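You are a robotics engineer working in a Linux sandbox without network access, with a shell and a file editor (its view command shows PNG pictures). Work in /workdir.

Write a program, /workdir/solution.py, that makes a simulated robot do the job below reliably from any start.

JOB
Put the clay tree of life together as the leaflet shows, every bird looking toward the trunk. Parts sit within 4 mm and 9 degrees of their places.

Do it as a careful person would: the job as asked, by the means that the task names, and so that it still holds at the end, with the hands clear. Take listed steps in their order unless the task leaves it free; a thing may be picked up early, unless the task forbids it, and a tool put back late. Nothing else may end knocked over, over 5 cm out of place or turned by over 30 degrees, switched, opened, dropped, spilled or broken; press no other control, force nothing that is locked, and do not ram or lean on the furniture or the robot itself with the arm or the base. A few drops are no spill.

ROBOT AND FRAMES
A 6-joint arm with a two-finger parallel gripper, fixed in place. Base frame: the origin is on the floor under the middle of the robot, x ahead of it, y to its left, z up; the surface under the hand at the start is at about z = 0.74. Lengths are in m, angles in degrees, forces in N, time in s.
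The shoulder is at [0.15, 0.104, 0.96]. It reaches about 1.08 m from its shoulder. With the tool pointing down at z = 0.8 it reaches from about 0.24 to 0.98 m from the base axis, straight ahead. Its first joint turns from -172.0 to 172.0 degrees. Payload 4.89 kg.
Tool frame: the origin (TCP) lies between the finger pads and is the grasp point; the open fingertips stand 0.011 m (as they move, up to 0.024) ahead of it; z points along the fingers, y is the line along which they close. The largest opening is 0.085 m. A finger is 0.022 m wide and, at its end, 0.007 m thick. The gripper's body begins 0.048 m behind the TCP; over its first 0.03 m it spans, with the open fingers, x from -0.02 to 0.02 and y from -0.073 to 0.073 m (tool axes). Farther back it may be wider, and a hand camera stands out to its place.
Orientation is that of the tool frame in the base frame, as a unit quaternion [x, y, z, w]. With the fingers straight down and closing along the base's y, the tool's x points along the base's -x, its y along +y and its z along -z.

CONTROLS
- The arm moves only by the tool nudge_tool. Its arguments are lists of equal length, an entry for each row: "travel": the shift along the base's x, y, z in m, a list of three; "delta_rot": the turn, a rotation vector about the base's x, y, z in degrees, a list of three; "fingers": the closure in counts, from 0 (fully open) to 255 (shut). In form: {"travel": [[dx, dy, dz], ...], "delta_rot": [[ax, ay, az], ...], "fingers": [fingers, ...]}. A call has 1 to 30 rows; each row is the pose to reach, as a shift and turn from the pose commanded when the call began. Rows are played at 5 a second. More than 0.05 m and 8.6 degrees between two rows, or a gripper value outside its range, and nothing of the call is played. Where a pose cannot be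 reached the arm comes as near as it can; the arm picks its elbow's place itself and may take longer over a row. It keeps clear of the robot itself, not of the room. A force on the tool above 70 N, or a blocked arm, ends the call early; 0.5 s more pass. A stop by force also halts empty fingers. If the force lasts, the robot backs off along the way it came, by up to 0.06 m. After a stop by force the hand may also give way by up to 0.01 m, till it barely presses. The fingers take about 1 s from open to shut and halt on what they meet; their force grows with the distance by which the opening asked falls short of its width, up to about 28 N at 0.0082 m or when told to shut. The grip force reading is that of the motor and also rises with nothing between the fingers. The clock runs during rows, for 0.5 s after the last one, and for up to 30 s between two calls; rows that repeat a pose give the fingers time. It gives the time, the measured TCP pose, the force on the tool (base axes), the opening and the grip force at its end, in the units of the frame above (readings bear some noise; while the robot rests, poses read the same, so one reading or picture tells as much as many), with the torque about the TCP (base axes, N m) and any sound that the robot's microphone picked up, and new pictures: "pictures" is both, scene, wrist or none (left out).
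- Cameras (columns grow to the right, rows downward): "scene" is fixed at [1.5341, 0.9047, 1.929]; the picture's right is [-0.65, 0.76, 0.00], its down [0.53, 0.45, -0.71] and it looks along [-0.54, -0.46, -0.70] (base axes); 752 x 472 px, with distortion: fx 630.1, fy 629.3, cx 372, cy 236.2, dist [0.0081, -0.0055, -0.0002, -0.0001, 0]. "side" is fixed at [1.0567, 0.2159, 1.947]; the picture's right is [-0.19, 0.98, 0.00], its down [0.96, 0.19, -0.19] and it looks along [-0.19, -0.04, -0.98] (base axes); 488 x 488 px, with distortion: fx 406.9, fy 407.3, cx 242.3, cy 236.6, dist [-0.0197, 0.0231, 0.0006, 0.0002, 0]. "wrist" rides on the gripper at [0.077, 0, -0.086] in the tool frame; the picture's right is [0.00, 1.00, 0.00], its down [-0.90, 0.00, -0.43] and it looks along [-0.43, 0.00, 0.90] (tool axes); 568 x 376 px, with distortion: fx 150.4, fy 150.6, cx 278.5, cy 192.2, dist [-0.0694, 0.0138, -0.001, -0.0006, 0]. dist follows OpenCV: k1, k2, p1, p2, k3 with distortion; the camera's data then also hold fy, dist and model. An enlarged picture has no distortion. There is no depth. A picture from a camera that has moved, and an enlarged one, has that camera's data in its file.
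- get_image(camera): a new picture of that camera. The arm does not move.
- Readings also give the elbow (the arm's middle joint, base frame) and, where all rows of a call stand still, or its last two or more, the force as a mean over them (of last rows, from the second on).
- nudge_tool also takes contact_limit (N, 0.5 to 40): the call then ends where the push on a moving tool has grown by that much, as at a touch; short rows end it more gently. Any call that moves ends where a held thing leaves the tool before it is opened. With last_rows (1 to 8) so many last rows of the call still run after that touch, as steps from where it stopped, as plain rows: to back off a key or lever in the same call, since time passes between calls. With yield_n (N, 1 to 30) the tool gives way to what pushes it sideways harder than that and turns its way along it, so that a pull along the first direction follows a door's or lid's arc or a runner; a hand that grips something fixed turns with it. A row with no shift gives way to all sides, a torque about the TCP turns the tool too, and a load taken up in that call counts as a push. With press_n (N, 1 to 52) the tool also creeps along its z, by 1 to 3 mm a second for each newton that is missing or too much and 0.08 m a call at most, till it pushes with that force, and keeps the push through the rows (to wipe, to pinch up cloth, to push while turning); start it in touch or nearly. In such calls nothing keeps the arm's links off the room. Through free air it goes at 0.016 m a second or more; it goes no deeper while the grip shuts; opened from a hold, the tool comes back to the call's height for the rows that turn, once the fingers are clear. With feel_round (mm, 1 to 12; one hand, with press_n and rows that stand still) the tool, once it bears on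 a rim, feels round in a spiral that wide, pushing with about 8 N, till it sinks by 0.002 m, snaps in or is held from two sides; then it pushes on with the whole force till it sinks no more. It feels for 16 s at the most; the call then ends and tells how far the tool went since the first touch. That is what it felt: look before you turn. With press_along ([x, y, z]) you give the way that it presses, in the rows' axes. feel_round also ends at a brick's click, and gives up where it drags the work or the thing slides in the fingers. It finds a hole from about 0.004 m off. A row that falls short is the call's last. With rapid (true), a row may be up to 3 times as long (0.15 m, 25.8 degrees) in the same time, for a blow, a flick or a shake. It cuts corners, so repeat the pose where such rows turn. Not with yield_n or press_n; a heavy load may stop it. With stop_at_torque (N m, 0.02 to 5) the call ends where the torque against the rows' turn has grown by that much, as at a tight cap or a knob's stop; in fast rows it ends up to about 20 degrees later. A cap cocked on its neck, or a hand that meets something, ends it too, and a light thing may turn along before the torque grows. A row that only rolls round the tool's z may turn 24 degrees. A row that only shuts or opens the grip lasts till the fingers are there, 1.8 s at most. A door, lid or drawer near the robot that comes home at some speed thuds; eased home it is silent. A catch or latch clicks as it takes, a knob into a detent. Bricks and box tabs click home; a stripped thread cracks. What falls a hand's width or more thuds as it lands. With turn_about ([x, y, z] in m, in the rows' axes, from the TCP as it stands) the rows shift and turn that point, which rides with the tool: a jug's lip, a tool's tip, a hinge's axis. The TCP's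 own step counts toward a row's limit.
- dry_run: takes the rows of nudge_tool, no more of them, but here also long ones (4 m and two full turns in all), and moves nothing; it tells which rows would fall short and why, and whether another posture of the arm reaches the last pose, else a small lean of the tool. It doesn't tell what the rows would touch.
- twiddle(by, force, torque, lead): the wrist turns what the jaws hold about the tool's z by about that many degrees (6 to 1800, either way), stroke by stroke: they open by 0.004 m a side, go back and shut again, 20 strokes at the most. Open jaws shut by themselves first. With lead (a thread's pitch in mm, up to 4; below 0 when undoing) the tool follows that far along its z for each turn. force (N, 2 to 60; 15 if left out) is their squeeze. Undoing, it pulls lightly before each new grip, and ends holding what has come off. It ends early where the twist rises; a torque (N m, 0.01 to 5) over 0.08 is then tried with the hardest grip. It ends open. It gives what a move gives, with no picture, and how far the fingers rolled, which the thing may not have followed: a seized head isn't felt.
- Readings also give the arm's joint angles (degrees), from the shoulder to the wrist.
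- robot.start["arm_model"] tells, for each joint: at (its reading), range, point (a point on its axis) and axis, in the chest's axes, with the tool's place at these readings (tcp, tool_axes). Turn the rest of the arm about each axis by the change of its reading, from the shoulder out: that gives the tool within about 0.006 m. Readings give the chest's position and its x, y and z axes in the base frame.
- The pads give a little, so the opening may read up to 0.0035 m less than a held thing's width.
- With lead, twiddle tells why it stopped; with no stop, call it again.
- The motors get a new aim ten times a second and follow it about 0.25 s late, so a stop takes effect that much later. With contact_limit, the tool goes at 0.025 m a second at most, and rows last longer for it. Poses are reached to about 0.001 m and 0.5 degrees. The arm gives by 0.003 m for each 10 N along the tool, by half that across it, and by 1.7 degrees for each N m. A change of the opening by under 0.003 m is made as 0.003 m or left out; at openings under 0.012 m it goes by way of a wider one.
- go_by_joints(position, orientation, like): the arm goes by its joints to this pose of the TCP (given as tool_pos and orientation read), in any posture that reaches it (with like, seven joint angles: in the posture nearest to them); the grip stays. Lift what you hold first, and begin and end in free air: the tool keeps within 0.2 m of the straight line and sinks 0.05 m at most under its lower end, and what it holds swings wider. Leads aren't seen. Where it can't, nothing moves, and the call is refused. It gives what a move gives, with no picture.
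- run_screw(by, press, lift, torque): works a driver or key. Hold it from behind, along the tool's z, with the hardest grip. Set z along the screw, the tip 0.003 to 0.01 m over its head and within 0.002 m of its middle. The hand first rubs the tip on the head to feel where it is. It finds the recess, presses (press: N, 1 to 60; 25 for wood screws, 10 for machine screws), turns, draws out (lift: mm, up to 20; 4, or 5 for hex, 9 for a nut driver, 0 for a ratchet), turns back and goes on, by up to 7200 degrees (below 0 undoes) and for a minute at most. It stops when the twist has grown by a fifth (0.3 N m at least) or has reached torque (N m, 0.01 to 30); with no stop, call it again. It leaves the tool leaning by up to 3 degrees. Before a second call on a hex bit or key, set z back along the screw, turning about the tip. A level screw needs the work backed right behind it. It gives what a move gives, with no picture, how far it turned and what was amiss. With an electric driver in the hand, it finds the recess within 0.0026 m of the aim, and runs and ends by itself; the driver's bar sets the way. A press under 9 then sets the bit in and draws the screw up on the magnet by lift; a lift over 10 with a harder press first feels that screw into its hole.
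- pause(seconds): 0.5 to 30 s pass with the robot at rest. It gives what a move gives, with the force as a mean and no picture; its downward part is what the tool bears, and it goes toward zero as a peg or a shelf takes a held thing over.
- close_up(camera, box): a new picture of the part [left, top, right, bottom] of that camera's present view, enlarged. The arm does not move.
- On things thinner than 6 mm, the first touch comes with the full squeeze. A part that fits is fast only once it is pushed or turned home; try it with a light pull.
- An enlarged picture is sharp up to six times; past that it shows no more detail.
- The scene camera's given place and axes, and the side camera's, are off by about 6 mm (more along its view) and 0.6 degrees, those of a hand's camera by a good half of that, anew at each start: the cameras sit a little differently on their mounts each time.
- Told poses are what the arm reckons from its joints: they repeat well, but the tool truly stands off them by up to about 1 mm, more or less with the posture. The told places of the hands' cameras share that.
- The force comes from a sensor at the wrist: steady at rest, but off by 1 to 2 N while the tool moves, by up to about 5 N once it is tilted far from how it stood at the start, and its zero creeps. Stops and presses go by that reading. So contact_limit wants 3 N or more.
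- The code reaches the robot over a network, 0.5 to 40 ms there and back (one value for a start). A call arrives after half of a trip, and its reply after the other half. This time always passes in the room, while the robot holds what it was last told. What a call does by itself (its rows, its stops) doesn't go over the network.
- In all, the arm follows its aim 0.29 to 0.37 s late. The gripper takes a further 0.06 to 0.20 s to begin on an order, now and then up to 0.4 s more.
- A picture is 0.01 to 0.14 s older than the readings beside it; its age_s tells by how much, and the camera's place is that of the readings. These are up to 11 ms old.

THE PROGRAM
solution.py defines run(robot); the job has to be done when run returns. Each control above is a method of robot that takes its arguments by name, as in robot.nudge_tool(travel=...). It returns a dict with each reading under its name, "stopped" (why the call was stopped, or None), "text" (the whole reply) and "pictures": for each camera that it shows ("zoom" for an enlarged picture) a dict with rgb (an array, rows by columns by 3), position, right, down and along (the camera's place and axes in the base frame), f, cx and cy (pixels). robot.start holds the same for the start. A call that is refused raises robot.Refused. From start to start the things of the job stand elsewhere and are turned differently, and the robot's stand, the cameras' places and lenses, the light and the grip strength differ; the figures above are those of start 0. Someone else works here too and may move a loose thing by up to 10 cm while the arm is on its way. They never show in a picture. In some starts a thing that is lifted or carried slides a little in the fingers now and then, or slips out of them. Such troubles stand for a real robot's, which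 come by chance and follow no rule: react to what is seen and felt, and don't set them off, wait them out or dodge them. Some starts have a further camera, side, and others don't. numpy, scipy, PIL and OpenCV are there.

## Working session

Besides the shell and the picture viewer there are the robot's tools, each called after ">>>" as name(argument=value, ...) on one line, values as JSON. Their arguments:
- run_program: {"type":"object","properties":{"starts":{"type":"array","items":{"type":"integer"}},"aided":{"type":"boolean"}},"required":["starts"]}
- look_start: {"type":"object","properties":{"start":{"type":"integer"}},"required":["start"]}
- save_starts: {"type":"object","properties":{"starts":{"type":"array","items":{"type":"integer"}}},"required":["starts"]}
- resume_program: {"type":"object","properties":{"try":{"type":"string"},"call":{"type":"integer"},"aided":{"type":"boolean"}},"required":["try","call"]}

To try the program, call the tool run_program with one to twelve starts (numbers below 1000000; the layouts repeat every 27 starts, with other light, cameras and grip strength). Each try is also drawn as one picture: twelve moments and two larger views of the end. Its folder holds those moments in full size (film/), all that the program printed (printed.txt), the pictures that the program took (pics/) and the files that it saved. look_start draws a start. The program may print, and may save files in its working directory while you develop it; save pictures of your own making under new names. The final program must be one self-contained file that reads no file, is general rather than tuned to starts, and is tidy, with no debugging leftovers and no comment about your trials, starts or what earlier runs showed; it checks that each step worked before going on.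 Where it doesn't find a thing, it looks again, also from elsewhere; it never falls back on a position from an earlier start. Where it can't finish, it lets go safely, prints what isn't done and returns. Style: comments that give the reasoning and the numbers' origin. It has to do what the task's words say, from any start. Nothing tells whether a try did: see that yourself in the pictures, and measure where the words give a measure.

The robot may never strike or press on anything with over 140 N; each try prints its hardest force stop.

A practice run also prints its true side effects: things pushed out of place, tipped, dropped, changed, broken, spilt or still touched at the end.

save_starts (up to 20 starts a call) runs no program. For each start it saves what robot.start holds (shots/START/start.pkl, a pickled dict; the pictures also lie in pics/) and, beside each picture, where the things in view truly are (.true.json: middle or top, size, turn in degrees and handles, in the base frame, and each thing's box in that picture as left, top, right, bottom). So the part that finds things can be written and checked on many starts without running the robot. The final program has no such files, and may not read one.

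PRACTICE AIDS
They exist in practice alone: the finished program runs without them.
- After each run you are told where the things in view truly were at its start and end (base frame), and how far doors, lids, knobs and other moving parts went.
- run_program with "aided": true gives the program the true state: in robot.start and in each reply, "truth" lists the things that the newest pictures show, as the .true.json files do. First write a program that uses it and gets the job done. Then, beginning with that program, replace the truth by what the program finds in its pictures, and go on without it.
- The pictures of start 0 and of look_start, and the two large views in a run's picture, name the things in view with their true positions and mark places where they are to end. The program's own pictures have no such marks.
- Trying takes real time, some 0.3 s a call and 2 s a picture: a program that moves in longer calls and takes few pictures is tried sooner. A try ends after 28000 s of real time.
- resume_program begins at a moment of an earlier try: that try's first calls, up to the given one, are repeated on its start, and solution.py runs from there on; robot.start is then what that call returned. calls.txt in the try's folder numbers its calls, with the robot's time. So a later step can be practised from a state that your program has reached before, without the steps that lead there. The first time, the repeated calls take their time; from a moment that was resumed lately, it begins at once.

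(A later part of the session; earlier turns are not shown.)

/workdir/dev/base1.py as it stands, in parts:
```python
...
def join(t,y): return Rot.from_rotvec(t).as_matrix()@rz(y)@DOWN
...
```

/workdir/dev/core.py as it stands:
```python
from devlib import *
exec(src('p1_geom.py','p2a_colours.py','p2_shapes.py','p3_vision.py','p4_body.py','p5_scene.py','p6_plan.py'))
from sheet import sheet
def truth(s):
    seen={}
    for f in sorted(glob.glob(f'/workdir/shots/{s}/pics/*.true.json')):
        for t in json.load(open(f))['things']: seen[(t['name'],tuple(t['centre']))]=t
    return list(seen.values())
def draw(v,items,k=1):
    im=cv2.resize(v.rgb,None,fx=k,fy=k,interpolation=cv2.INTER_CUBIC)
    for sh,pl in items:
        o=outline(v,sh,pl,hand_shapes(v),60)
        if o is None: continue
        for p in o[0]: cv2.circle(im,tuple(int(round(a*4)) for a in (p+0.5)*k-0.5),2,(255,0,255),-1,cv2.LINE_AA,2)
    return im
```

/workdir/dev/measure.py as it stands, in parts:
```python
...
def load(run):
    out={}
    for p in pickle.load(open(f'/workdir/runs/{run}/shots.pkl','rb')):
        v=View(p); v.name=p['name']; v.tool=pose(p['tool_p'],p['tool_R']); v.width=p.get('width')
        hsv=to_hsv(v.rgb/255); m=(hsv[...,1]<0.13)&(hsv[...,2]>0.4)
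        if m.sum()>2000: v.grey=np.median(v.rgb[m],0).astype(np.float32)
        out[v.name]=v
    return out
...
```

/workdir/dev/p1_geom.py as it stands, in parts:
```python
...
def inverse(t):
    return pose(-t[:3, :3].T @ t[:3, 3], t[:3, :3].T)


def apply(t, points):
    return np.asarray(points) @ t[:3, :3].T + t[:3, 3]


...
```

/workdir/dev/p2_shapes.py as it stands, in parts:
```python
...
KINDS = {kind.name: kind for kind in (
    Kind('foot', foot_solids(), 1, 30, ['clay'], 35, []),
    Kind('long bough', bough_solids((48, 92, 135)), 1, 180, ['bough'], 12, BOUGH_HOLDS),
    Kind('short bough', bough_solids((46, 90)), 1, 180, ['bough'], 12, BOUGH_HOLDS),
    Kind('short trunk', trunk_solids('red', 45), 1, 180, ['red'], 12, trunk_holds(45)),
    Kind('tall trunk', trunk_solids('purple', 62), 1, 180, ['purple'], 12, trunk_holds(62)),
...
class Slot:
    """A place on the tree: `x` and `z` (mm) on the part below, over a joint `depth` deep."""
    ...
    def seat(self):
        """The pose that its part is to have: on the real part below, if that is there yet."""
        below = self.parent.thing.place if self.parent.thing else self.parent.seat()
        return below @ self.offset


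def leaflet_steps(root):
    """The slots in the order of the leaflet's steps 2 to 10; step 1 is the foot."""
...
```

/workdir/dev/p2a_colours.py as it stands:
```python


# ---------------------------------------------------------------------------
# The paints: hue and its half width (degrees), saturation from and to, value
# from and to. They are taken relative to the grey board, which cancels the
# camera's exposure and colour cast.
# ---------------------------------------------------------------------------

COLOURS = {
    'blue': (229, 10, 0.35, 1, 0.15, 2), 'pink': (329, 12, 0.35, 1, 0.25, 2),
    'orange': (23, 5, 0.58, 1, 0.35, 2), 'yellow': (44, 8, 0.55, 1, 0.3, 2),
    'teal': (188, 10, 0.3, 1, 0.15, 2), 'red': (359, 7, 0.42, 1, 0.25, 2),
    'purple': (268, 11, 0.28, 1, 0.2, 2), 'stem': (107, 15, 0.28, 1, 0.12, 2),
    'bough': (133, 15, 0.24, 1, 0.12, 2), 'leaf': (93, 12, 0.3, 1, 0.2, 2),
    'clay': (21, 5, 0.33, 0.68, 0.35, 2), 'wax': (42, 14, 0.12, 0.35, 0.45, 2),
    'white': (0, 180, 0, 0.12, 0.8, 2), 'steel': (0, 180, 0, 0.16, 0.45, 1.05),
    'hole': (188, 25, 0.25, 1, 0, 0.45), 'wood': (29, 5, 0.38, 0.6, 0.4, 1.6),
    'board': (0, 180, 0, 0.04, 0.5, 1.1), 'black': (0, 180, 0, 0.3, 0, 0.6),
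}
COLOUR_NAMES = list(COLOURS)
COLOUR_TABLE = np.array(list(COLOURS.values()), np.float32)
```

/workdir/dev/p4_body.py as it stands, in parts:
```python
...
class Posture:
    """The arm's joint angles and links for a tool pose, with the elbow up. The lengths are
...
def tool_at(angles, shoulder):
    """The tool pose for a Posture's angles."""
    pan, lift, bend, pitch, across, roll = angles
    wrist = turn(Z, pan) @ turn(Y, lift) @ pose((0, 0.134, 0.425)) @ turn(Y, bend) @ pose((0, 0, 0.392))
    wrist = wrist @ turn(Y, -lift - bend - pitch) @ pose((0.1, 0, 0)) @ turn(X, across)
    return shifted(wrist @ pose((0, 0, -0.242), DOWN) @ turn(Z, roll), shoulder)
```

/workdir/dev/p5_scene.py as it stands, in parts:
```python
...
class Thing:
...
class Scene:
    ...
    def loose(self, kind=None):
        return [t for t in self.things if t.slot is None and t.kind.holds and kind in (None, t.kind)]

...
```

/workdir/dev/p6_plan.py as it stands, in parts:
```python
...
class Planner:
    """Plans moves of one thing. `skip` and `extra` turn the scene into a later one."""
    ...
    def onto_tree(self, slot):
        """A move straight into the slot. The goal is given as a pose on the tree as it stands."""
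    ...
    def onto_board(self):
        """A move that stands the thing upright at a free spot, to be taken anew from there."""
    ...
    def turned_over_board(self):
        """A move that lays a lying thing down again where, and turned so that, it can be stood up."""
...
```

```bash
cd /workdir; cat dev/p5_scene.py
```

```text
# ---------------------------------------------------------------------------
# What is on the table, and finding it in pictures
# ---------------------------------------------------------------------------

class Thing:
    def __init__(self, kind, place):
        self.kind, self.shape, self.place = kind, kind.shape, place
        self.slot = None  # where it sits on the tree, once it does
        self.doubtful = False  # whether it needs a closer look before it is taken
        self.views = []  # such closer looks

    @property
    def centre(self):
        return apply(self.place, self.shape.centre)

    @property
    def tilt(self):
        return angle(self.place[:3, 2], Z)


def upright(place):
    """The pose with its z axis swung to the vertical."""
    return pose(place[:3, 3], rotation(swing(place[:3, 2], Z)) @ place[:3, :3])


def highest(results):
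    """The best of some (merit, pose) pairs."""
    return max(results, key=lambda result: result[0], default=(0, None))


class Clues:
    """How much each pixel of a view speaks for (up to 1) or against (-0.5) each colour.
    A colour that the board or the table has too counts for little."""

    def __init__(self, view, screens):
        self.view = view
        hsv = to_hsv(view.rgb / view.grey)
        self.like = np.array([likeness(hsv, colour) for colour in range(len(COLOURS))])
        ground = self.like[[COLOUR_NAMES.index('board'), COLOUR_NAMES.index('wood')]].max(0)
        self.votes = self.like * (1.5 - 0.7 * ground) - 0.5
        self.open = np.ones(ground.shape, bool)
        for shape, place in screens + hand_shapes(view):
            self.open &= ~view.silhouette(shape, place, 2)
        self.open[[0, -1]] = self.open[:, [0, -1]] = False

    def claim(self, shape, place):
        """Takes the pixels that a known thing explains out of the search."""
        own = self.like[np.unique(shape.colour[:-1])].max(0) > 0.2
        own = np.uint8(self.view.silhouette(shape, place, 2) & own)
        self.open &= cv2.dilate(own, np.ones((3, 3), np.uint8)) == 0  # with its blurred border

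    def spots(self, colour, size, height):
        """(strength, pixel) of the blobs of a colour that are about `size` in radius."""
        view = self.view
        sigma = size / view.pixel_size(view.on_plane(view.size / 2, height)[0])
        shrink = max(sigma / 4, 1)
        paint = np.float32(np.maximum(self.votes[colour], 0) * self.open)
        paint = cv2.resize(paint, None, fx=1 / shrink, fy=1 / shrink, interpolation=cv2.INTER_AREA)
        blob = cv2.GaussianBlur(paint, (0, 0), sigma / shrink) - cv2.GaussianBlur(paint, (0, 0), 2.5 * sigma / shrink)
        rows, columns = np.nonzero((blob == cv2.dilate(blob, np.ones((9, 9), np.uint8))) & (blob > 0.03))
        return [(blob[r, c], (np.array([c, r]) + 0.5) * shrink) for r, c in zip(rows, columns)]

    def tally(self, shape, place, shifts):
        """For each shift of the shape: the mean vote for its colours, and the share of it in sight."""
        view, centre = self.view, apply(place, shape.centre)
        if not view.inside(view.project(centre), -0.7 * shape.radius / view.pixel_size(centre)):
            return np.zeros((2, len(shifts)))
        box = view.project(apply(place, shape.points[::9]))
        low, high = box.min(0), box.max(0) + 1
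        pixels = pixel_grid(low, high, np.sqrt(np.prod(high - low)) / 22).reshape(-1, 2)
        colour = shape.cast(place, view.eye, view.rays(pixels))[1]
        at = pixels[colour >= 0] + (view.project(centre + shifts) - view.project(centre))[:, None]
        x, y = np.moveaxis(np.clip(np.round(at), 0, view.size - 1).astype(int), -1, 0)
        seen = self.open[y, x]
        return np.array([(self.votes[colour[colour >= 0], y, x] * seen).sum(1), seen.sum(1)]) / max(x.shape[1], 1)


def colour_match(shape, place, clues, reach=0.0):
    """The best mean vote within `reach` of a pose, and the pose that gets it."""
    steps = np.linspace(-reach, reach, 13 if reach else 1)
    shifts = np.array([(x, y, 0) for x in steps for y in steps])
    votes, seen = sum(c.tally(shape, place, shifts) for c in clues)
    score = votes / np.maximum(seen, 0.8)
    return score.max(), shifted(place, shifts[score.argmax()])


@functools.lru_cache(None)
def attitudes(kind, standing):
    """The ways in which a part may stand or lie, in steps of about 10 mm at its rim."""
    step = min(20, np.degrees(10 * MM / kind.shape.radius))
    if standing:
        return [turn(Z, spin) for spin in np.arange(0, kind.symmetry or step, step)]
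    points = kind.shape.points - kind.shape.points.mean(0)
    rests = [turn(X, 180)] if kind.name == 'cup' else []
    for spin in np.arange(0, kind.symmetry or 1, 180 if 'bough' in kind.name else 45):
        # On its side it comes to rest where its middle is lowest.
        leans = [turn(X, lean) @ turn(Z, spin) for lean in range(70, 112, 3)]
        rests.append(max(leans, key=lambda lean: apply(lean, points)[:, 2].min()))
    return [turn(Z, yaw) @ rest for rest in rests for yaw in np.arange(0, 360, step)]


class Scene:
    def __init__(self, board):
        self.board, self.leaflet, self.things = board, None, []
        self.phantoms = []  # chance matches that a closer look did not bear out

    @property
    def level(self):
        return self.board[2, 3]

    def over_board(self, points, inset=0.0):
        return np.all(abs(apply(inverse(self.board), points)[..., :2]) < BOARD_HALF - inset, -1)

    def ground(self, points, inset=0.0):
        return self.level - BOARD_THICKNESS * ~self.over_board(points, inset)

    def rested(self, shape, place):
        """The pose raised or lowered until the shape touches the board or the table."""
        points = apply(place, shape.points)
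        return shifted(place, -Z * (points[:, 2] - self.ground(points, 2 * MM)).min())

    def screens(self):
        return [] if self.leaflet is None else [(LEAFLET, self.leaflet)]

    def shapes(self, *skip):
        """(shape, pose) of everything that stands on the board or the table."""
        return ([(t.shape, t.place) for t in self.things if t not in skip] + self.screens()
                + [(shape, self.board @ place) for shape, place in FITTINGS])

    def loose(self, kind=None):
        return [t for t in self.things if t.slot is None and t.kind.holds and kind in (None, t.kind)]

    def settle(self, shape, place, views, others, spans, standing):
        """Fits a thing that rests on the ground, which fixes its distance from the camera."""
        for span in spans:
            prior = self.rested(shape, upright(place) if standing else place)
            info = trust((20, 20, 0.3), (0.2, 0.2, 20)) if standing else trust((20, 20, 1.5), 15)
            found = fit(shape, prior if standing else place, views, others, (span,), prior, info)
            place = found.place
        return found

    def judge(self, shape, place, clues, others, spans, standing):
        """(merit, pose) after a fit. The merit adds up matching edges and colours: a true
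        part gets about 0.8 to 1.4, a chance match under 0.7."""
        found = self.settle(shape, place, [c.view for c in clues], others, spans, standing)
        centre = apply(found.place, shape.centre)
        for thing in self.things:  # two things cannot fill the same space
            if np.linalg.norm(apply(thing.place, thing.shape.points) - centre, axis=1).min() < 5 * MM:
                return 0, None
        edges = found.agreement * min(1, found.count / 120)
        return edges + colour_match(shape, found.place, clues)[0] / 2, found.place

    def identify(self, kind, guesses, clues, standing):
        """The best (merit, pose) near the guessed poses. Colours narrow them down for the fit."""
        shape, others = kind.shape, self.shapes()
        ranked = [colour_match(shape, guess, clues, max(12 * MM, kind.spot)) for guess in guesses]
        ranked.sort(key=lambda r: -r[0])
        spans = (shape.radius / MM / 25 + 2, 3, 2)
        best = highest(self.judge(shape, place, clues, others, spans, standing)
                       for score, place in ranked[:3 if standing else 6] if score > max(0.12, ranked[0][0] - 0.15))
        if standing and 0.3 < best[0] < 1 and kind.name != 'foot':  # perhaps it leans on something
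            leaning = self.judge(shape, best[1], clues, others, (8, 6, 4, 3, 2), False)
            best = leaning if leaning[0] > best[0] + 0.15 else best
        return best

    def guesses(self, kind, colour, view, pixel, standing):
        """Poses in which a part shows the middle of its patch of this colour at the pixel."""
        shape = kind.shape
        patch = np.vstack([points for points, c in zip(shape.skins, shape.colour) if c == colour]).mean(0)
        for attitude in attitudes(kind, standing):
            offset, lowest = apply(attitude, patch), apply(attitude, shape.points[::3])[:, 2].min()
            for level in (self.level, self.level - BOARD_THICKNESS):
                place = shifted(attitude, view.on_plane(pixel, level - lowest + offset[2])[0] - offset)
                centre = apply(place, shape.centre)
                if level in (self.ground(centre, 15 * MM), self.ground(centre, -10 * MM)):
                    yield place

    def seeds(self, kind, clues, near):
        """The strongest spots of a part's key colours that lie on the table, no two together."""
        height = self.level + kind.shape.centre[2] * 0.7
        spots = [(strength, colour, c.view, pixel) for c in clues for colour in kind.keys
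                 for strength, pixel in c.spots(colour, kind.spot, height)]
        seeds, taken = [], []
        for _, colour, view, pixel in sorted(spots, key=lambda s: -s[0]):
            point = view.on_plane(pixel, height)[0]
            x, y = apply(inverse(self.board), point)[:2]
            on_table = abs(x) < 0.7 and -0.2 < y < 0.4 and (kind.name != 'foot' or self.over_board(point))
            if near is not None and np.linalg.norm((point - near)[:2]) > kind.shape.radius + 25 * MM:
                continue
            if on_table and all(np.linalg.norm(point - other) > 2 * kind.spot + 4 * MM for other in taken):
                seeds.append((colour, view, pixel))
                taken.append(point)
        return seeds[:3 + 3 * len(kind.keys)]

    def find_one(self, kind, clues, near=None):
        """The best (merit, pose) of a kind among the unclaimed pixels. Most parts stand,
        so other attitudes are tried only if no spot is a good standing one."""
        seeds, best = self.seeds(kind, clues, near), (0, None)
        for standing in (True, False)[:1 if kind.name == 'foot' else 2]:
            for seed in seeds[:None if standing else 5]:
                found = self.identify(kind, list(self.guesses(kind, *seed, standing)), clues, standing)
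                best = highest([best, found])
                if best[0] > 1.15:
                    break
            if best[0] > 1 and angle(best[1][:3, 2], Z) < 2:
                break
        return best

    def clues(self, views):
        """Clues in which the known things have claimed their pixels."""
        clues = [Clues(view, self.screens()) for view in views]
        for thing, c in itertools.product(self.things + self.phantoms, clues):
            c.claim(thing.shape, thing.place)
        return clues

    def missing(self):
        return [kind for kind in KINDS.values() for _ in range(kind.count - sum(t.kind is kind for t in self.things))]

    def search(self, views, kinds):
        """Adds a part of each of these kinds, if one can be seen in the views."""
        clues = self.clues(views)
        for kind in kinds:
            merit, place = self.find_one(kind, clues)
            if merit > 0.68:
                thing = Thing(kind, place)
                # One view cannot tell the attitude of a part that lies, nor its level at the board's edge.
                thing.doubtful = merit < 0.8 or thing.tilt > 2 or not self.over_board(place[:3, 3], 8 * MM)
                self.things.append(thing)
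                for c in clues:
                    c.claim(kind.shape, place)

    def drop_vanished(self, views):
        """Forgets the loose things whose places are in sight and show other colours."""
        clues = [Clues(view, self.screens()) for view in views]
        for thing, c in itertools.product([t for t in self.things if t.slot], clues):
            c.open &= ~c.view.silhouette(thing.shape, thing.place)
        for thing in self.loose():
            seen = sum(c.tally(thing.shape, thing.place, np.zeros((1, 3)))[1, 0] for c in clues)
            edges = fit(thing.shape, thing.place, views, self.shapes(thing), (2,), info=trust(1, 2)).agreement
            if seen > 0.5 and edges + colour_match(thing.shape, thing.place, clues, 1.5 * MM)[0] / 2 < 0.65:
                self.things.remove(thing)

    def has_stranger(self, view, extra=()):
        """Whether something coloured is on the board where nothing should be."""
        hsv = to_hsv(view.rgb / view.grey)
        odd = (hsv[..., 1] > 0.3) & (hsv[..., 2] > 0.2)
        odd &= view.silhouette(BOARD, self.board) & ~view.silhouette(BOARD_RIM, self.board)
        pixel = view.pixel_size(view.on_plane(view.size / 2, self.level)[0])
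        for shape, place in self.shapes() + list(extra) + hand_shapes(view):
            odd &= ~view.silhouette(shape, place, 5 * MM / pixel + 2)
        odd = cv2.morphologyEx(np.uint8(odd), cv2.MORPH_OPEN, np.ones((3, 3), np.uint8))
        return odd.sum() * (pixel / MM) ** 2 > 80  # mm^2; the least part shows about 150


def find_board(views, level):
    """The board's rough pose, or None: the rectangle that is grey inside and not around it,
    on a map of the table's plane with 6 mm cells."""
    cell, half = 6 * MM, 190
    grid = pixel_grid((-half, -half), (half + 1, half + 1), 1) * cell + (0.5, 0)
    points = np.dstack([grid, np.full(grid.shape[:2], level)])
    total, weight = np.zeros((2,) + grid.shape[:2], np.float32)
    for view in views:
        pixels = view.project(points)
        hsv = to_hsv(view.sample(pixels))
        seen = view.inside(pixels, 2) & (hsv[..., 2] > 0.35)
        total += seen * np.clip((0.24 - hsv[..., 1]) / 0.06, -1, 1)
        weight += seen
    grey, size = total / np.maximum(weight, 1), np.int32(np.round(2 * BOARD_HALF / cell))

    def best_at(yaw):
        matrix = cv2.getRotationMatrix2D((half, half), float(yaw), 1)
        turned = cv2.warpAffine(grey, matrix, grey.shape)
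        inner, outer = (cv2.boxFilter(turned, -1, tuple(size + extra), normalize=False) for extra in (0, 8))
        score = inner / size.prod() - (outer - inner) / ((size + 8).prod() - size.prod())
        row, column = np.unravel_index(score.argmax(), score.shape)
        middle = (cv2.invertAffineTransform(matrix) @ (column, row, 1) - half) * cell + (0.5, 0)
        return score.max(), pose((*middle, level)) @ turn(Z, yaw)

    score, board = highest(best_at(yaw) for yaw in np.arange(0, 180, 1.5))
    if score < 0.9:  # 2 would be a perfect match
        return None
    return board @ turn(Z, 180 * (board[:2, 1] @ board[:2, 3] > 0))  # with y toward the robot


def board_grey(views, board):
    return np.median(np.vstack([view.rgb[view.silhouette(BOARD, board)] for view in views]), 0).astype(np.float32)


def find_leaflet(views, board):
    """The best fit of the leaflet along the board's near edge."""
    info = trust((50, 20, 0.3), (0.05, 0.05, 3), board)
    fits = [fit(LEAFLET, board @ pose((x, 0.197, -0.009)), views, (), (25, 12, 5), info=info)
            for x in np.arange(-0.2, 0.21, 0.04)]
    return max(fits, key=lambda found: found.agreement)


def tenon_direction(foot, views):
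    """The foot's leaves repeat every 30 degrees. Of these six ways, the tenon lies in the
    one whose edges and creases show the strongest shading."""
    probe = Shape(tenon('clay', 0, 43, 18, 12, 16) + block('wood', (-8, -5, 58), (8, 5, 59.05)))

    def shading(place):
        steps = []
        for view in views:
            found = outline(view, probe, place, hand_shapes(view))
            if found is not None:
                pixels, normals = found[:2]
                near, far = view.sample(np.array([pixels - 2 * normals, pixels + 2 * normals]))
                steps.append(np.minimum(abs(near - far).sum(1), 0.4).mean())
        return sum(steps)

    return max((foot @ turn(Z, spin) for spin in range(0, 180, 30)), key=shading)
```

```bash
cd /workdir; cat dev/p6_plan.py
```

```text
# ---------------------------------------------------------------------------
# Planning: clearances, routes, viewpoints and grasps
# ---------------------------------------------------------------------------

LIFT = 90 * MM  # clears the tallest loose part (79 mm), wherever it may have been moved to
SNUG = 1.5 * MM  # the least clearance accepted beside the fingers


class Room:
    """Clearances between the robot and the things in a scene."""

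    CAP = 22 * MM  # more room than this is all the same

    def __init__(self, scene, shoulder, skip=(), extra=()):
        self.scene, self.shoulder = scene, shoulder
        shapes = scene.shapes(*skip) + list(extra)
        # The leaflet is measured less well than the parts, so a copy 6 mm before it pads it.
        shapes += [(shape, place @ pose((0, -5 * MM, 3 * MM))) for shape, place in scene.screens()]
        self.cloud = np.vstack([apply(place, shape.points) for shape, place in shapes]).astype(np.float32)
        self.cloud = self.cloud[np.argsort(-self.cloud[:, 2])]
        self.depths, self.known = -self.cloud[:, 2], {}

    def above(self, height):
        return self.cloud[:np.searchsorted(self.depths, np.float32(-height))]

    def around(self, shape, place):
        """The points that come near a shape's box, in the shape's frame."""
        points = self.above(apply(place, shape.centre + CORNERS * (shape.high - shape.centre))[:, 2].min() - self.CAP)
        local = apply(np.float32(inverse(place)), points)
        x, y, z = (abs(local - shape.centre) < shape.high - shape.centre + self.CAP).T
        return local[x & y & z]

    def for_arm(self, posture):
        """The links' clearance, less 10 mm for the roughness of their model."""
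        gaps = [posture.links[3:, :, 2].min() - 0.045 - self.scene.level]
        for (start, end), radius in zip(posture.links, posture.RADII):
            points = self.above(min(start[2], end[2]) - radius - self.CAP - 10 * MM) - start
            share = np.clip(points @ (end - start) / np.sum((end - start) ** 2), 0, 1)
            gaps.append(np.sqrt(((points - share[:, None] * (end - start)) ** 2).sum(1).min(initial=1)) - radius)
        return min(gaps) - 10 * MM

    def at(self, tool, opening, held=None):
        """The least clearance at a pose; below 0 if the arm cannot take it. `held` is the
        shape in the hand and its pose in the tool frame."""
        posture = Posture(tool, self.shoulder)
        if not posture.valid:
            return -1
        hand = hand_shape(round(opening / MM))
        corners = apply(tool, hand.corners)
        gap = min((corners[:, 2] - self.scene.ground(corners, -1.5 * MM)).min() + 0.5 * MM, self.CAP)
        if gap > 0:
            gap = min(gap, hand.gap(self.around(hand, tool)))
        if gap > 0:
            gap = min(gap, self.for_arm(posture))
        if gap > 0 and held:
            shape, points = held[0], self.around(held[0], tool @ held[1])
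            outside = np.maximum(np.maximum(shape.low - points, points - shape.high), 0)
            gap = min(gap, np.linalg.norm(outside, axis=1).min(initial=1))
        return gap

    def along(self, tool, opening, way):
        """The least clearance between a pose and the end of a shift from it."""
        key = np.round(np.r_[tool[:3].ravel(), opening, way] * 2000).astype(int).tobytes()
            gap = self.CAP
            for share in (0, 1, 0.1, 0.22, 0.38, 0.56, 0.77):
                if gap >= SNUG:
                    gap = min(gap, self.at(shifted(tool, way * share), opening))
            self.known[key] = gap

    def lowest(self, tool, opening, held=None):
        """The height over the board of the lowest point of the hand and its load."""
        heights = [apply(tool, hand_shape(round(opening / MM)).corners)[:, 2].min()]
        heights += [apply(tool @ held[1], held[0].points[::5])[:, 2].min()] if held else []
        return min(heights) - self.scene.level

    def route(self, start, goal, opening, held):
        """Closely spaced poses from start to goal, or None. The joints move evenly, which
        keeps them in range, while the shoulder lifts the arm as far as is needed."""
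        first, last = (Posture(tool, self.shoulder).angles for tool in (start, goal))
        ends = [0.7 * self.at(tool, opening, held) - 0.5 * MM for tool in (start, goal)]
        floor = min([self.lowest(tool, opening, held) for tool in (start, goal)] + [LIFT]) - 6 * MM
        share = np.linspace(0, 1, 121)[:, None]
        for rise in (0, 2, 5, 9, 14, 20, 28, 38, 50):
            angles = first + (last - first) * share ** 2 * (3 - 2 * share)
            angles[:, 1:2] -= rise * np.sin(np.pi * share)
            path = [tool_at(a, self.shoulder) for a in angles]
            gone = np.cumsum([0] + [np.dot(apart(a, b), (1, 2 * MM)) for a, b in zip(path, path[1:])])
            # Near its ends a route may be as tight as they are.
            need = np.minimum(np.minimum(ends[0] + 0.15 * gone, ends[1] + 0.15 * (gone[-1] - gone)), 20 * MM)
            checks = np.unique(gone // (15 * MM), return_index=True)[1][1:]
            if all(self.lowest(path[i], opening, held) > floor and self.at(path[i], opening, held) > max(need[i], 0)
                   for i in checks[np.argsort(checks % 7)]):
                return path[:-1] + [goal]
        return None

    def viewpoints(self, point, distance, azimuth, zenith, camera, opening):
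        """Tool poses from which the point is in sight, nearest to a wanted direction first.
        The point is put 18 degrees off the tool's axis: there the fingers do not hide it."""
        options = [(abs(turned) / 45 + abs(lean - zenith) / 15 + 2 * abs(scale - 1), turned, lean, scale)
                   for turned in range(-165, 181, 15) for lean in range(5, 61, 5) for scale in (1, 1.2, 1.45)]
        for _, turned, lean, scale in sorted(options):
            frame = rotation(Z * (azimuth + turned + 180))
            axes, toward_eye = frame @ rotation(Y * (18 - lean)) @ DOWN, frame @ rotation(Y * -lean) @ Z
            tool = pose(point + toward_eye * distance * scale - axes @ camera, axes)
            if self.lowest(tool, opening) > LIFT and self.at(tool, opening) > 15 * MM:
                yield tool


class Grasp:
    """A pose of the tool in a part's frame. The tool is turned by `azimuth` about the part's
    axis and pitched about its own y; a pitch above 0 raises the camera's side."""

    def __init__(self, shape, hold, azimuth, pitch, depth, aside, cost):
        height, _, width, _, _, self.manner = hold
        axes = rotation(Z * azimuth) @ rotation(Y * pitch) @ DOWN
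        self.shape, self.width, self.azimuth, self.pitch, self.cost = shape, width * MM, azimuth, pitch, cost
        self.tool = pose(Z * height * MM - axes @ (aside * MM, 0, tip_length(self.width) - depth * MM), axes)
        # On the tree the camera has to look down on the joint, not along the bough.
        self.for_tree = self.manner == FIRM and -15 <= pitch <= 40

    def opening(self):
        """The opening that passes the part with 4.5 mm to spare on each side; None if the
        hand would meet the part anywhere but at the hold."""
        points = apply(inverse(self.tool), self.shape.points)
        if self.manner != SWIVEL:
            shut = hand_shape(round(self.width / MM) + 3)
            return self.width + 9 * MM if shut.gap(points) > 0.5 * MM else None
        x, y = abs(points[:, :2].T)
        passed = (points[:, 2] < tip_length(self.width)) & (x < 30 * MM) & (y < self.width / 2 + 16 * MM)
        return max(2 * y[passed].max(), self.width) + 9 * MM


@functools.lru_cache(None)
def grasps(kind):
    """All grasps of a kind, the best first: upright, with the part in the middle of the pads.
    Taking it with a corner of the pads keeps a pitched hand off the ground."""
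    found = []
    for hold in kind.holds:
        _, depth, _, directions, cost, _ = hold
        azimuths = sorted({(side * d + back) % 360 for d in directions for side in (1, -1) for back in (0, 180)})
        for azimuth, pitch in itertools.product(azimuths, (0, -10, 10, -20, 20, -30, 30, -40, 40, -50, 50, 55, -60, 60)):
            pads = [(depth, 0, 0)] + [(4, 0, 0.4), (4, 4, 0.6), (4, -4, 0.6), (3, 7.5, 1), (3, -7.5, 1)] * (abs(pitch) > 15)
            found += [Grasp(kind.shape, hold, azimuth, pitch, deep, aside, cost + abs(pitch) / 30 + extra)
                      for deep, aside, extra in pads]
    return sorted(found, key=lambda grasp: grasp.cost)


class Move:
    """How a thing gets to a goal pose: the grasp, and the way out of its present place."""

    def __init__(self, cost, thing, grasp, way, goal):
        self.cost, self.thing, self.grasp, self.way, self.goal = cost, thing, grasp, way, goal


def crowding(gap):
    """The cost of a clearance; none from 4 mm on."""
    return np.inf if gap < SNUG else max(4 - gap / MM, 0) * 0.6


class Planner:
    """Plans moves of one thing. `skip` and `extra` turn the scene into a later one."""

    def __init__(self, scene, shoulder, thing, skip=(), extra=()):
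        self.scene, self.shoulder, self.thing = scene, shoulder, thing
        self.with_it = Room(scene, shoulder, skip, extra)
        self.without = Room(scene, shoulder, (thing, *skip), extra)

    def access(self, grasp):
        """(cost, way) of getting at the thing: from straight above or, if something hangs
        over it, along the fingers."""
        tool = self.thing.place @ grasp.tool
        if not Posture(tool, self.shoulder).valid or grasp.opening is None:
            return np.inf, None
        shut = self.without.at(tool, grasp.width)
        ways = [(0, Z * (LIFT + self.scene.level - self.scene.ground(self.thing.centre, 10 * MM)))]
        ways += [(2, 0.11 * unit(Z * 0.2 - tool[:3, 2]))] * (angle(tool[:3, 2], -Z) > 15)
        for extra, way in ways * (shut >= SNUG):
            gap = min(shut, self.with_it.along(tool, grasp.opening, way))
            held = (self.thing.shape, inverse(grasp.tool))
            if gap >= SNUG and self.without.at(shifted(tool, way), grasp.width, held) > SNUG:
                return extra + crowding(gap), way
        return np.inf, None

    def best(self, goals, rise, usable=lambda grasp: True, limit=np.inf):
        """The cheapest move, or None. `goals` gives the (cost, pose) pairs open to a grasp."""
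        best = None
        for grasp in filter(usable, grasps(self.thing.kind)):
            if grasp.cost >= limit:
                break
            cost, way = self.access(grasp)
            if way is None:
                continue
            roll = Posture(self.thing.place @ grasp.tool, self.shoulder).angles[5]
            cost += grasp.cost + abs(roll) / 900
            for extra, goal in goals(grasp):
                tool = goal @ grasp.tool
                total = cost + extra + abs(Posture(tool, self.shoulder).angles[5] - roll) / 900
                if total < limit:
                    gap = self.without.along(tool, grasp.opening, Z * rise(grasp))
                    total += crowding(min(gap, self.without.at(tool, grasp.width)) if gap >= SNUG else gap)
                if total < limit:
                    best, limit = Move(total, self.thing, grasp, way, goal), total - 0.05
        return best

    def onto_tree(self, slot):
        """A move straight into the slot. The goal is given as a pose on the tree as it stands."""
        kind, seat = self.thing.kind, slot.seat()

        def goals(grasp):
            first = 0 if kind.symmetry else -grasp.azimuth  # a round part goes on with the fingers beside the bough
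            return [(0, seat @ turn(Z, first + back)) for back in range(0, 360, kind.symmetry or 180)]

        return self.best(goals, lambda grasp: hover_height(kind, grasp), lambda grasp: grasp.for_tree, 3.5)

    def free_spots(self, radius, count=4):
        """Places on the board with room all round, in easy reach and not under the boughs to come."""
        points = apply(self.scene.board, np.insert(pixel_grid((-0.38, -0.12), (0.39, 0.13), 0.02).reshape(-1, 2), 2, 0, 1))
        free = cKDTree(self.without.cloud[::4, :2]).query(points[:, :2])[0]
        foot = next(t.place for t in self.scene.things if t.kind.name == 'foot')
        x, y, _ = abs(apply(inverse(foot), points).T)
        beside_tree = np.hypot(np.maximum(x - 0.15, 0), y)
        reach = np.linalg.norm((points - self.shoulder)[:, :2], axis=1)
        merit = (np.minimum(free - radius, 0.05) + np.minimum(beside_tree, 0.13) / 2 - np.maximum(reach - 0.72, 0) / 3
                 - np.linalg.norm(points - self.thing.centre, axis=1) / 50)
        spots = []
        for i in np.argsort(-merit):
            if free[i] > radius + 12 * MM and beside_tree[i] > 0.065 and len(spots) < count:
                spots += [points[i]] * all(np.linalg.norm(points[i] - other) > 0.07 for other in spots)
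        return spots

    def stands_free(self, place):
        points = apply(place, self.thing.shape.points[::7])
        return np.isinf(self.footprints.query(points[:, :2], distance_upper_bound=12 * MM)[0]).all()

    def footprints(self):
        return cKDTree(self.without.cloud[::3, :2])

    def onto_board(self):
        """A move that stands the thing upright at a free spot, to be taken anew from there."""
        bough = 'bough' in self.thing.kind.name
        spots = self.free_spots(18 * MM if bough else np.hypot(*self.thing.shape.points[:, :2].T).max(), 8 if bough else 4)

        @functools.lru_cache(None)
        def goals(azimuth):
            places = [(rank / 10, pose(spot) @ turn(Z, yaw - azimuth))
                      for rank, spot in enumerate(spots) for yaw in range(0, 360, 15 if bough else 45)]
            return [(cost, place) for cost, place in places if not bough or self.stands_free(place)]

        return self.best(lambda grasp: goals(grasp.azimuth), lambda grasp: LIFT)

    def turned_over_board(self):
        """A move that lays a lying thing down again where, and turned so that, it can be stood up."""
        thing, start = self.thing, self.thing.place
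        for spot, yaw in itertools.product(self.free_spots(thing.shape.radius, 2), (0, 90, 270, 180, 45, 315)):
            goal = turn(Z, heading(self.shoulder - spot) + yaw - heading(start[:3, 2])) @ pose(axes=start[:3, :3])
            goal = self.scene.rested(thing.shape, shifted(goal, spot - apply(goal, thing.shape.centre)))
            move = self.best(lambda grasp: [(0, goal)], lambda grasp: LIFT, lambda grasp: grasp.manner != SWIVEL)
            if move:
                there = Thing(thing.kind, goal)
                if Planner(self.scene, self.shoulder, there, [thing], [(thing.shape, goal)]).onto_board():
                    return move
        return None

    def can_grasp(self, limit=np.inf):
        return any(grasp.cost + self.access(grasp)[0] < limit for grasp in grasps(self.thing.kind) if grasp.cost < limit)


def hover_height(kind, grasp):
    """How far over its seat a part waits: above its neighbours (45 mm), and so high that
    the fingers are clear of it when they come back there."""
    return max(52 * MM, kind.shape.high[2] - apply(grasp.tool, Z * tip_length(grasp.width))[2] + 14 * MM)
```

View /workdir/start0/pics/000_scene.png

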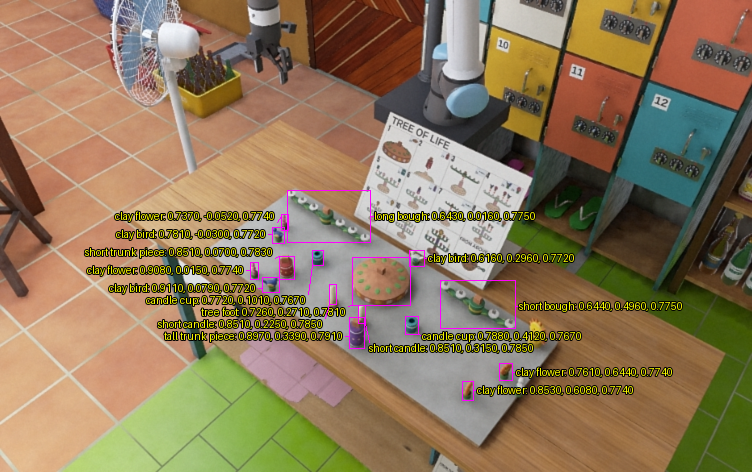

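```bash
cd /workdir; cat dev/base0.py dev/base1.py dev/ex5.py dev/devlib.py dev/sheet.py; ls runs runs/007*; cat start0/pics/000_wrist.json; python -V
```

```text
import numpy as np, cv2, pickle, time
from scipy.spatial.transform import Rotation as Rot
from PIL import Image
def rz(a): return Rot.from_euler('z',a,degrees=True).as_matrix()
def ry(a): return Rot.from_euler('y',a,degrees=True).as_matrix()
def rx(a): return Rot.from_euler('x',a,degrees=True).as_matrix()
DOWN=np.diag([-1.,1,-1])
class A:
    def __init__(s,robot):
        s.r=robot; s.take(robot.start); s.f=0
        w=robot.start['pictures'].get('wrist') or robot.get_image(camera='wrist')['pictures']['wrist']
        s.w=w
        s.Rc=s.R.T@np.array([w['right'],w['down'],w['along']]).T; s.pc=s.R.T@(w['position']-s.p)
        s.shots=[]
    def take(s,r):
        s.p=np.array(r['tool_pos']); s.R=Rot.from_quat(r['orientation']).as_matrix(); s.last=r
    def move(s,p=None,R=None,f=None,step=0.04,dstep=8,hold=0,**kw):
        p=s.p if p is None else np.array(p,float); R=s.R if R is None else R
        if f is not None: s.f=int(f)
        d=p-s.p; rv=np.degrees(Rot.from_matrix(R@s.R.T).as_rotvec())
        n=max(1,int(np.ceil(max(np.linalg.norm(d)/step,np.linalg.norm(rv)/dstep))))
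        if n+hold>30:
            k=28/n
            r=s.move(s.p+d*k*0.999,Rot.from_rotvec(np.radians(rv*k*0.999)).as_matrix()@s.R,None,step,dstep,0,**kw)
            if r['stopped']: return r
            return s.move(p,R,None,step,dstep,hold,**kw)
        ks=[(i+1)/n for i in range(n)]+[1]*hold
        r=s.r.nudge_tool(travel=[(d*k).tolist() for k in ks],delta_rot=[(rv*k).tolist() for k in ks],fingers=[s.f]*len(ks),**kw)
        s.take(r); return r
    def project(s,X):
        Rc=s.R@s.Rc; pc=s.p+s.R@s.pc; w=s.w
        K=np.array([[w['f'],0,w['cx']],[0,w['fy'],w['cy']],[0,0,1]])
        c=(np.atleast_2d(X)-pc)@Rc
        return cv2.projectPoints(c,np.zeros(3),np.zeros(3),K,np.array(w['dist']))[0][:,0]
    def zoom(s,X,rad,name):
        X=np.array(X)
        uv=s.project(X+rad*np.vstack([np.eye(3),-np.eye(3)]))
        lo=uv.min(0);hi=uv.max(0)
        box=[int(max(0,lo[0])),int(max(0,lo[1])),int(min(568,hi[0])),int(min(376,hi[1]))]
        r=s.r.close_up(camera='wrist',box=box)
        p=dict(r['pictures']['zoom']); p['tool_p']=s.p.copy(); p['tool_R']=s.R.copy(); p['name']=name; p['width']=s.last['width']; p['box']=box
        s.shots.append(p); return p
    def view(s,X,yaw,tilt,dist,off=0):
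        """camera axis (turned by off toward the tcp) through X"""
        R=rz(yaw)@ry(-tilt)@DOWN
        a=np.radians(25.5+off)
        ray=R@np.array([-np.sin(a),0,np.cos(a)])
        return np.array(X)-ray*dist-R@s.pc,R
    def save(s,name='shots.pkl'): pickle.dump(s.shots,open(name,'wb'))
def ik(p,R):
    z=R[:,2]; W=p-0.242*z-np.array([0.06,0,0.96])
    q1=np.arctan2(W[1],W[0])-np.arcsin(0.134/np.hypot(W[0],W[1]))
    n=np.array([-np.sin(q1),np.cos(q1),0]); e=np.array([np.cos(q1),np.sin(q1),0])
    a=np.cross(z,n); a/=np.linalg.norm(a)
    V=W-0.1*a; r,h=V@e,V[2]; d=np.hypot(r,h)
    c=(d*d-0.425**2-0.392**2)/(2*0.425*0.392)
    q3=np.arccos(np.clip(c,-1,1))
    q2=np.arctan2(r,h)-np.arctan2(0.392*np.sin(q3),0.425+0.392*np.cos(q3))
    q7=np.arctan2(R[:,1]@a,-R[:,0]@a)
    return np.degrees([q1,q2,q3,q7]),c
def split(R):
    z=R[:,2]; ax=np.cross([0,0,-1.],z); s=np.linalg.norm(ax)
    t=ax/s*np.arctan2(s,-z[2]) if s>1e-9 else np.zeros(3)
    Y=Rot.from_rotvec(-t).as_matrix()@R@DOWN
    return t,np.degrees(np.arctan2(Y[1,0],Y[0,0]))
def join(t,y): return Rot.from_rotvec(t).as_matrix()@rz(y)@DOWN
def go(a,p,R,**kw):
    p=np.array(p,float)
    q,c=ik(p,R)
    if c>0.85 or q[1]>66 or abs(q[3])>172: print('skip',np.round(q),c); return None
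    t0,y0=split(a.R);t1,y1=split(R); q0=ik(a.p,a.R)[0]
    want=(q[0]-q[3])-(q0[0]-a.last['joint angles'][6])
    dy=y1-y0; dy+=360*round((want-dy)/360)
    n=int(abs(dy)//150)+1; p0=a.p.copy()
    for i in range(1,n+1):
        k=i/n
        r=a.move(p0+(p-p0)*k,join(t0+(t1-t0)*k,y0+dy*k),**kw)
        if r['stopped']: print('STOP',r['stopped'])
    return r
def fixed_zoom(a,cam,X,rad,name):
    w=a.r.start['pictures'][cam]
    Rc=np.array([w['right'],w['down'],w['along']]).T
    c=(np.array(X)-w['position'])@Rc
    u=w['f']*c[0]/c[2]+w['cx'];v=w['fy']*c[1]/c[2]+w['cy'];r=w['f']*rad/c[2]
    H,W=w['rgb'].shape[:2]
    box=[int(max(0,u-r)),int(max(0,v-r)),int(min(W,u+r)),int(min(H,v+r))]
    try: p=dict(a.r.close_up(camera=cam,box=box)['pictures']['zoom'])
    except Exception as e: print(name,box,e); return
    p['tool_p']=a.p.copy(); p['tool_R']=a.R.copy(); p['name']=name; p['width']=a.last['width']; p['box']=box
    a.shots.append(p)
def truth_of(r):
    tr=r['truth']
    return tr.get('things',tr) if isinstance(tr,dict) else tr
def near(tr,name,xy):
    c=[t for t in tr if t['name']==name]
    return min(c,key=lambda t:np.linalg.norm(np.array(t['centre'][:2])-xy)) if c else None
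def counts(w): return int(np.interp(w,(0,13.1,28.5,41.7,52.0,85.1),(255,215,170,130,100,0)))
def raw(a,rows,rots=None,**kw):
    p0=a.p.copy();R0=a.R.copy()
    r=a.r.nudge_tool(travel=rows,delta_rot=rots or [[0,0,0]]*len(rows),fingers=[a.f]*len(rows),**kw); a.take(r)
    return np.round((a.p-p0)*1000,1).tolist(),np.round(np.degrees(Rot.from_matrix(a.R@R0.T).as_rotvec()),2).tolist()
def motion(a):
    go(a,[0.75,0.1,0.95],DOWN,hold=2)
    for nm,d,n in (('x.2',[2e-4,0,0],8),('zero',[0,0,0],3),('y.2',[0,2e-4,0],8),('x-.5',[-5e-4,0,0],6),('y-1',[0,-1e-3,0],4),('z.3',[0,0,3e-4],5)):
        print(nm,[raw(a,[d]*2)[0] for _ in range(n)])
    print('rot',[raw(a,[[0,0,0]]*2,[[0,0.2,0]]*2) for _ in range(4)])
    for hold in (1,3,6):
        print('back and forth',hold,[raw(a,[d]*hold)[0] for d in ([3e-3,0,0],[-3e-3,0,0],[0,3e-3,0],[0,-3e-3,0],[0,0,-3e-3],[0,0,3e-3])])
    p0=a.p.copy();R0=a.R.copy()
    for k in range(6):
        s=(-1)**k
        raw(a,[[s*0.02*i,s*0.03*i,s*0.01*i] for i in (1,2,3,4,4)],[[0,s*2*i,0] for i in (1,2,3,4,4)])
        if k%2: print('sum',np.round((a.p-p0)*1000,1),np.round(np.degrees(Rot.from_matrix(a.R@R0.T).as_rotvec()),2))
    for k in range(3):
        print('down',raw(a,[[0,0,-0.005*i] for i in range(1,9)],contact_limit=4),'up',raw(a,[[0,0,0.02],[0,0,0.04],[0,0,0.04]]))
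    for k in range(6):
        d=np.random.uniform(-1,1,3)*[0.001,0.001,0]
        print('corr while sinking',np.round(d*1000,1),raw(a,[(d*min(i/2,1)+[0,0,-0.008*i]).tolist() for i in (1,2,3,3)])[0],raw(a,[[0,0,0.024]]*2)[0])
def run(robot):
    a=A(robot); tr=truth_of(robot.start); foot=near(tr,'tree foot',np.zeros(2))['centre']
    a.move([a.p[0],a.p[1],1.12])
    xs={(round(t['centre'][0],3),round(t['centre'][1],3)) for t in tr}
    if (0.637,-0.061) in xs: name,xy='clay bird',(0.637,-0.061); E=[(90,0,0,20,50),(30,35,0,9,40),(45,35,0,9,44),(60,35,0,9,50),(90,35,0,20,56),(0,0,30,8,40),(30,25,20,9,44),(45,35,0,16,46)]
    elif (0.66,-0.131) in xs: name,xy='clay flower',(0.66,-0.131); E=[(90,0,0,22,46),(30,35,0,9,36),(45,35,0,9,40),(60,35,0,9,42),(90,35,0,24,46),(0,0,30,20,36),(30,25,20,20,38),(45,35,0,22,42)]
    else: motion(a); return
    for psi,pitch,roll,h,opening in E:
        go(a,[0.62,-0.1,1.0],DOWN)
        t=near(truth_of(robot.get_image(camera='wrist')),name,xy); xy=np.array(t['centre'][:2])
        if t['tilt']>5: print('tipped',t); break
        best=None
        for flip in (0,180):
          for sg in (1,-1):
            for sr in (1,-1):
                R=rz(t['yaw']+psi*sg+flip)@ry(pitch)@rx(roll*sr)@DOWN
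                if R[2,0]<-0.01: R=R@rz(180)
                p=np.r_[xy,0.752+h/1000]-0.024*R[:,2]; q,c=ik(p,R)
                if abs(q[3])<165 and (best is None or c<best[0]): best=(c,p,R)
        c,p,R=best
        a.f=counts(opening); go(a,p+[0,0,0.09],R,hold=2); a.move(p+[0,0,0.04],R,hold=1)
        r=a.move(p,R,step=0.005,contact_limit=5); st=r['stopped']
        r=a.move(f=255,hold=3); w=r['width']; F=r['contact_force']
        r=a.move(a.p+[0,0,0.04],step=0.01,hold=2)
        z=a.zoom(a.p+0.018*a.R[:,2],0.035,f'{psi}_{pitch}_{roll}_{h}')
        u=near(truth_of(robot.get_image(camera='wrist')),name,xy)
        print((psi,pitch,roll,h),st,'width',w,r['width'],'F',F,'before',t['centre'],t['yaw'],'held',u['centre'],u['yaw'],u['tilt'],'tool yaw',round(np.degrees(np.arctan2(-R[0,1],R[1,1]))))
        a.move(a.p-[0,0,0.041],step=0.005,contact_limit=4)
        for o in np.linspace(w*1000,opening,4)[1:]: a.move(f=counts(o),hold=1)
        a.move(a.p+[0,0,0.09],hold=1)
    a.save()
import pickle,sys,json,glob,os,time
HERE=os.path.dirname(os.path.abspath(__file__))
def src(*names): return '\n'.join(open(os.path.join(HERE,n)).read() for n in names)
import sys,pickle,numpy as np,cv2
def sheet(shots,out,cols=3,crop=True,scale=1):
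    ims=[]
    for p in shots:
        im=p['rgb'].copy()
        if crop:
            h,w=im.shape[:2]; im=im[:376,(w-400)//2:(w+400)//2]
        im=cv2.resize(im,None,fx=scale,fy=scale,interpolation=cv2.INTER_CUBIC if scale>1 else cv2.INTER_AREA)
        im=np.ascontiguousarray(im)
        cv2.putText(im,p.get('name',''),(3,14),0,0.5,(255,255,0),1)
        ims.append(im)
    H=max(i.shape[0] for i in ims);W=max(i.shape[1] for i in ims)
    o=np.zeros((H*((len(ims)+cols-1)//cols),W*cols,3),np.uint8)
    for k,i in enumerate(ims): o[(k//cols)*H:(k//cols)*H+i.shape[0],(k%cols)*W:(k%cols)*W+i.shape[1]]=i
    cv2.imwrite(out,o[:,:,::-1])
if __name__=='__main__':
    S=pickle.load(open(sys.argv[1],'rb'))
    sel=[p for p in S if any(p['name'].startswith(a) for a in sys.argv[3:])]
    print([(p['name'],p['f']) for p in sel])
    sheet(sel,'/tmp/m.png',int(sys.argv[2]))
runs:
002_start0
003_start0
004_start1
005_start1
006_start0
006_start10
006_start11
006_start12
006_start13
006_start2
006_start3
006_start4
006_start8
006_start9
007_start1
007_start13
007_start6

runs/007_start1:
calls.txt
film
film.png
pics
printed.txt
solution.py

runs/007_start13:
calls.txt
film
film.png
pics
printed.txt
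shots.pkl
solution.py

runs/007_start6:
calls.txt
film
film.png
pics
printed.txt
shots.pkl
solution.py
{"position": [0.4768, -0.2495, 1.1475], "right": [0.0014, 1.0, 0.0012], "down": [0.903, -0.0018, 0.4297], "along": [0.4297, 0.0004, -0.903], "f": 150.4, "cx": 278.5, "cy": 192.2, "fy": 150.6, "dist": [-0.0694, 0.0138, -0.001, -0.0006, 0], "model": "radial", "age_s": 0.045}Python 3.13.15
```

```bash
cd /workdir/dev; export OMP_NUM_THREADS=1 OPENBLAS_NUM_THREADS=1
cat > t_plan.py <<'EOF'
from core import *
SH=np.array([0.06,0,0.96])
rng=np.random.default_rng(0); worst=0
for _ in range(200):
    a=np.array([0,10,82,0,0,0])+rng.uniform(-1,1,6)*(100,60,55,60,60,160)
    p=Posture(tool_at(a,SH),SH)
    if p.valid: worst=max(worst,abs(p.angles-a).max()) if abs(p.angles-a).max()<5 else worst
print('fk/ik',worst)
D={**pickle.load(open('sa.pkl','rb')),**pickle.load(open('sb.pkl','rb'))}
for s in map(int,sys.argv[1:]):
    b,lf,th=D[s]; sc=Scene(b); sc.leaflet=lf; sc.things=[Thing(KINDS[k],p) for k,p in th]
    root=Slot('foot',None,0,0,0); root.thing=sc.things[0]; root.thing.slot=root
    print('--- layout',s)
    for slot in leaflet_steps(root):
        t0=time.time(); log=[]
        for attempt in range(4):
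            ms=[m for m in (Planner(sc,SH,t).onto_tree(slot) for t in sc.loose(slot.kind)) if m]
            if ms:
                m=min(ms,key=lambda m:m.cost); g=m.grasp
                log.append(f'TREE c={m.cost:.1f} az={g.azimuth} p={g.pitch} w={g.width*1000:.0f} roll {Posture(m.thing.place@g.tool,SH).angles[5]:.0f}>{Posture(m.goal@g.tool,SH).angles[5]:.0f}')
                m.thing.place=slot.seat(); m.thing.slot=slot; slot.thing=m.thing; break
            ms=[m for m in (Planner(sc,SH,t).onto_board() for t in sc.loose(slot.kind)) if m]; tag='BOARD'
            if not ms:
                ms=[m for m in (Planner(sc,SH,t).turned_over_board() for t in sc.loose(slot.kind) if t.tilt>30) if m]; tag='TURN'
            if not ms: log.append('STUCK'); break
            m=min(ms,key=lambda m:m.cost); g=m.grasp
            log.append(f'{tag} c={m.cost:.1f} az={g.azimuth} p={g.pitch} w={g.width*1000:.0f} m={g.manner} tilt={m.thing.tilt:.0f} r={np.linalg.norm((m.thing.centre-SH)[:2]):.2f}')
            m.thing.place=m.goal
        if slot.thing is None:
            t=sc.loose(slot.kind)[0]; log.append(str(np.round(apply(inverse(b),t.centre),3))); t.place=slot.seat(); t.slot=slot; slot.thing=t
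        print(f'{slot.kind.name:14s} {time.time()-t0:5.1f}s',' | '.join(log))
EOF
(timeout 550 python t_plan.py 0 2 3 > /tmp/a.txt 2>&1 &) ; timeout 550 python t_plan.py 4 8 9 > /tmp/b.txt 2>&1; sleep 5; cat /tmp/a.txt /tmp/b.txt
```

```text
fk/ik 8.881784197001252e-14
--- layout 0
Traceback (most recent call last):
  File "/workdir/dev/t_plan.py", line 17, in <module>
    ms=[m for m in (Planner(sc,SH,t).onto_tree(slot) for t in sc.loose(slot.kind)) if m]
                   ^^^^^^^^^^^^^^^^^^^^^^^^^^^^^^^^^^^^^^^^^^^^^^^^^^^^^^^^^^^^^^^
  File "/workdir/dev/t_plan.py", line 17, in <genexpr>
    ms=[m for m in (Planner(sc,SH,t).onto_tree(slot) for t in sc.loose(slot.kind)) if m]
                    ~~~~~~~~~~~~~~~~~~~~~~~~~~^^^^^^
  File "<string>", line 1297, in onto_tree
  File "<string>", line 1274, in best
  File "<string>", line 1260, in access
TypeError: can't multiply sequence by non-int of type 'numpy.bool'
fk/ik 8.881784197001252e-14
--- layout 4
Traceback (most recent call last):
  File "/workdir/dev/t_plan.py", line 17, in <module>
    ms=[m for m in (Planner(sc,SH,t).onto_tree(slot) for t in sc.loose(slot.kind)) if m]
                   ^^^^^^^^^^^^^^^^^^^^^^^^^^^^^^^^^^^^^^^^^^^^^^^^^^^^^^^^^^^^^^^
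  File "/workdir/dev/t_plan.py", line 17, in <genexpr>
    ms=[m for m in (Planner(sc,SH,t).onto_tree(slot) for t in sc.loose(slot.kind)) if m]
                    ~~~~~~~~~~~~~~~~~~~~~~~~~~^^^^^^
  File "<string>", line 1297, in onto_tree
  File "<string>", line 1274, in best
  File "<string>", line 1260, in access
TypeError: can't multiply sequence by non-int of type 'numpy.bool'
```

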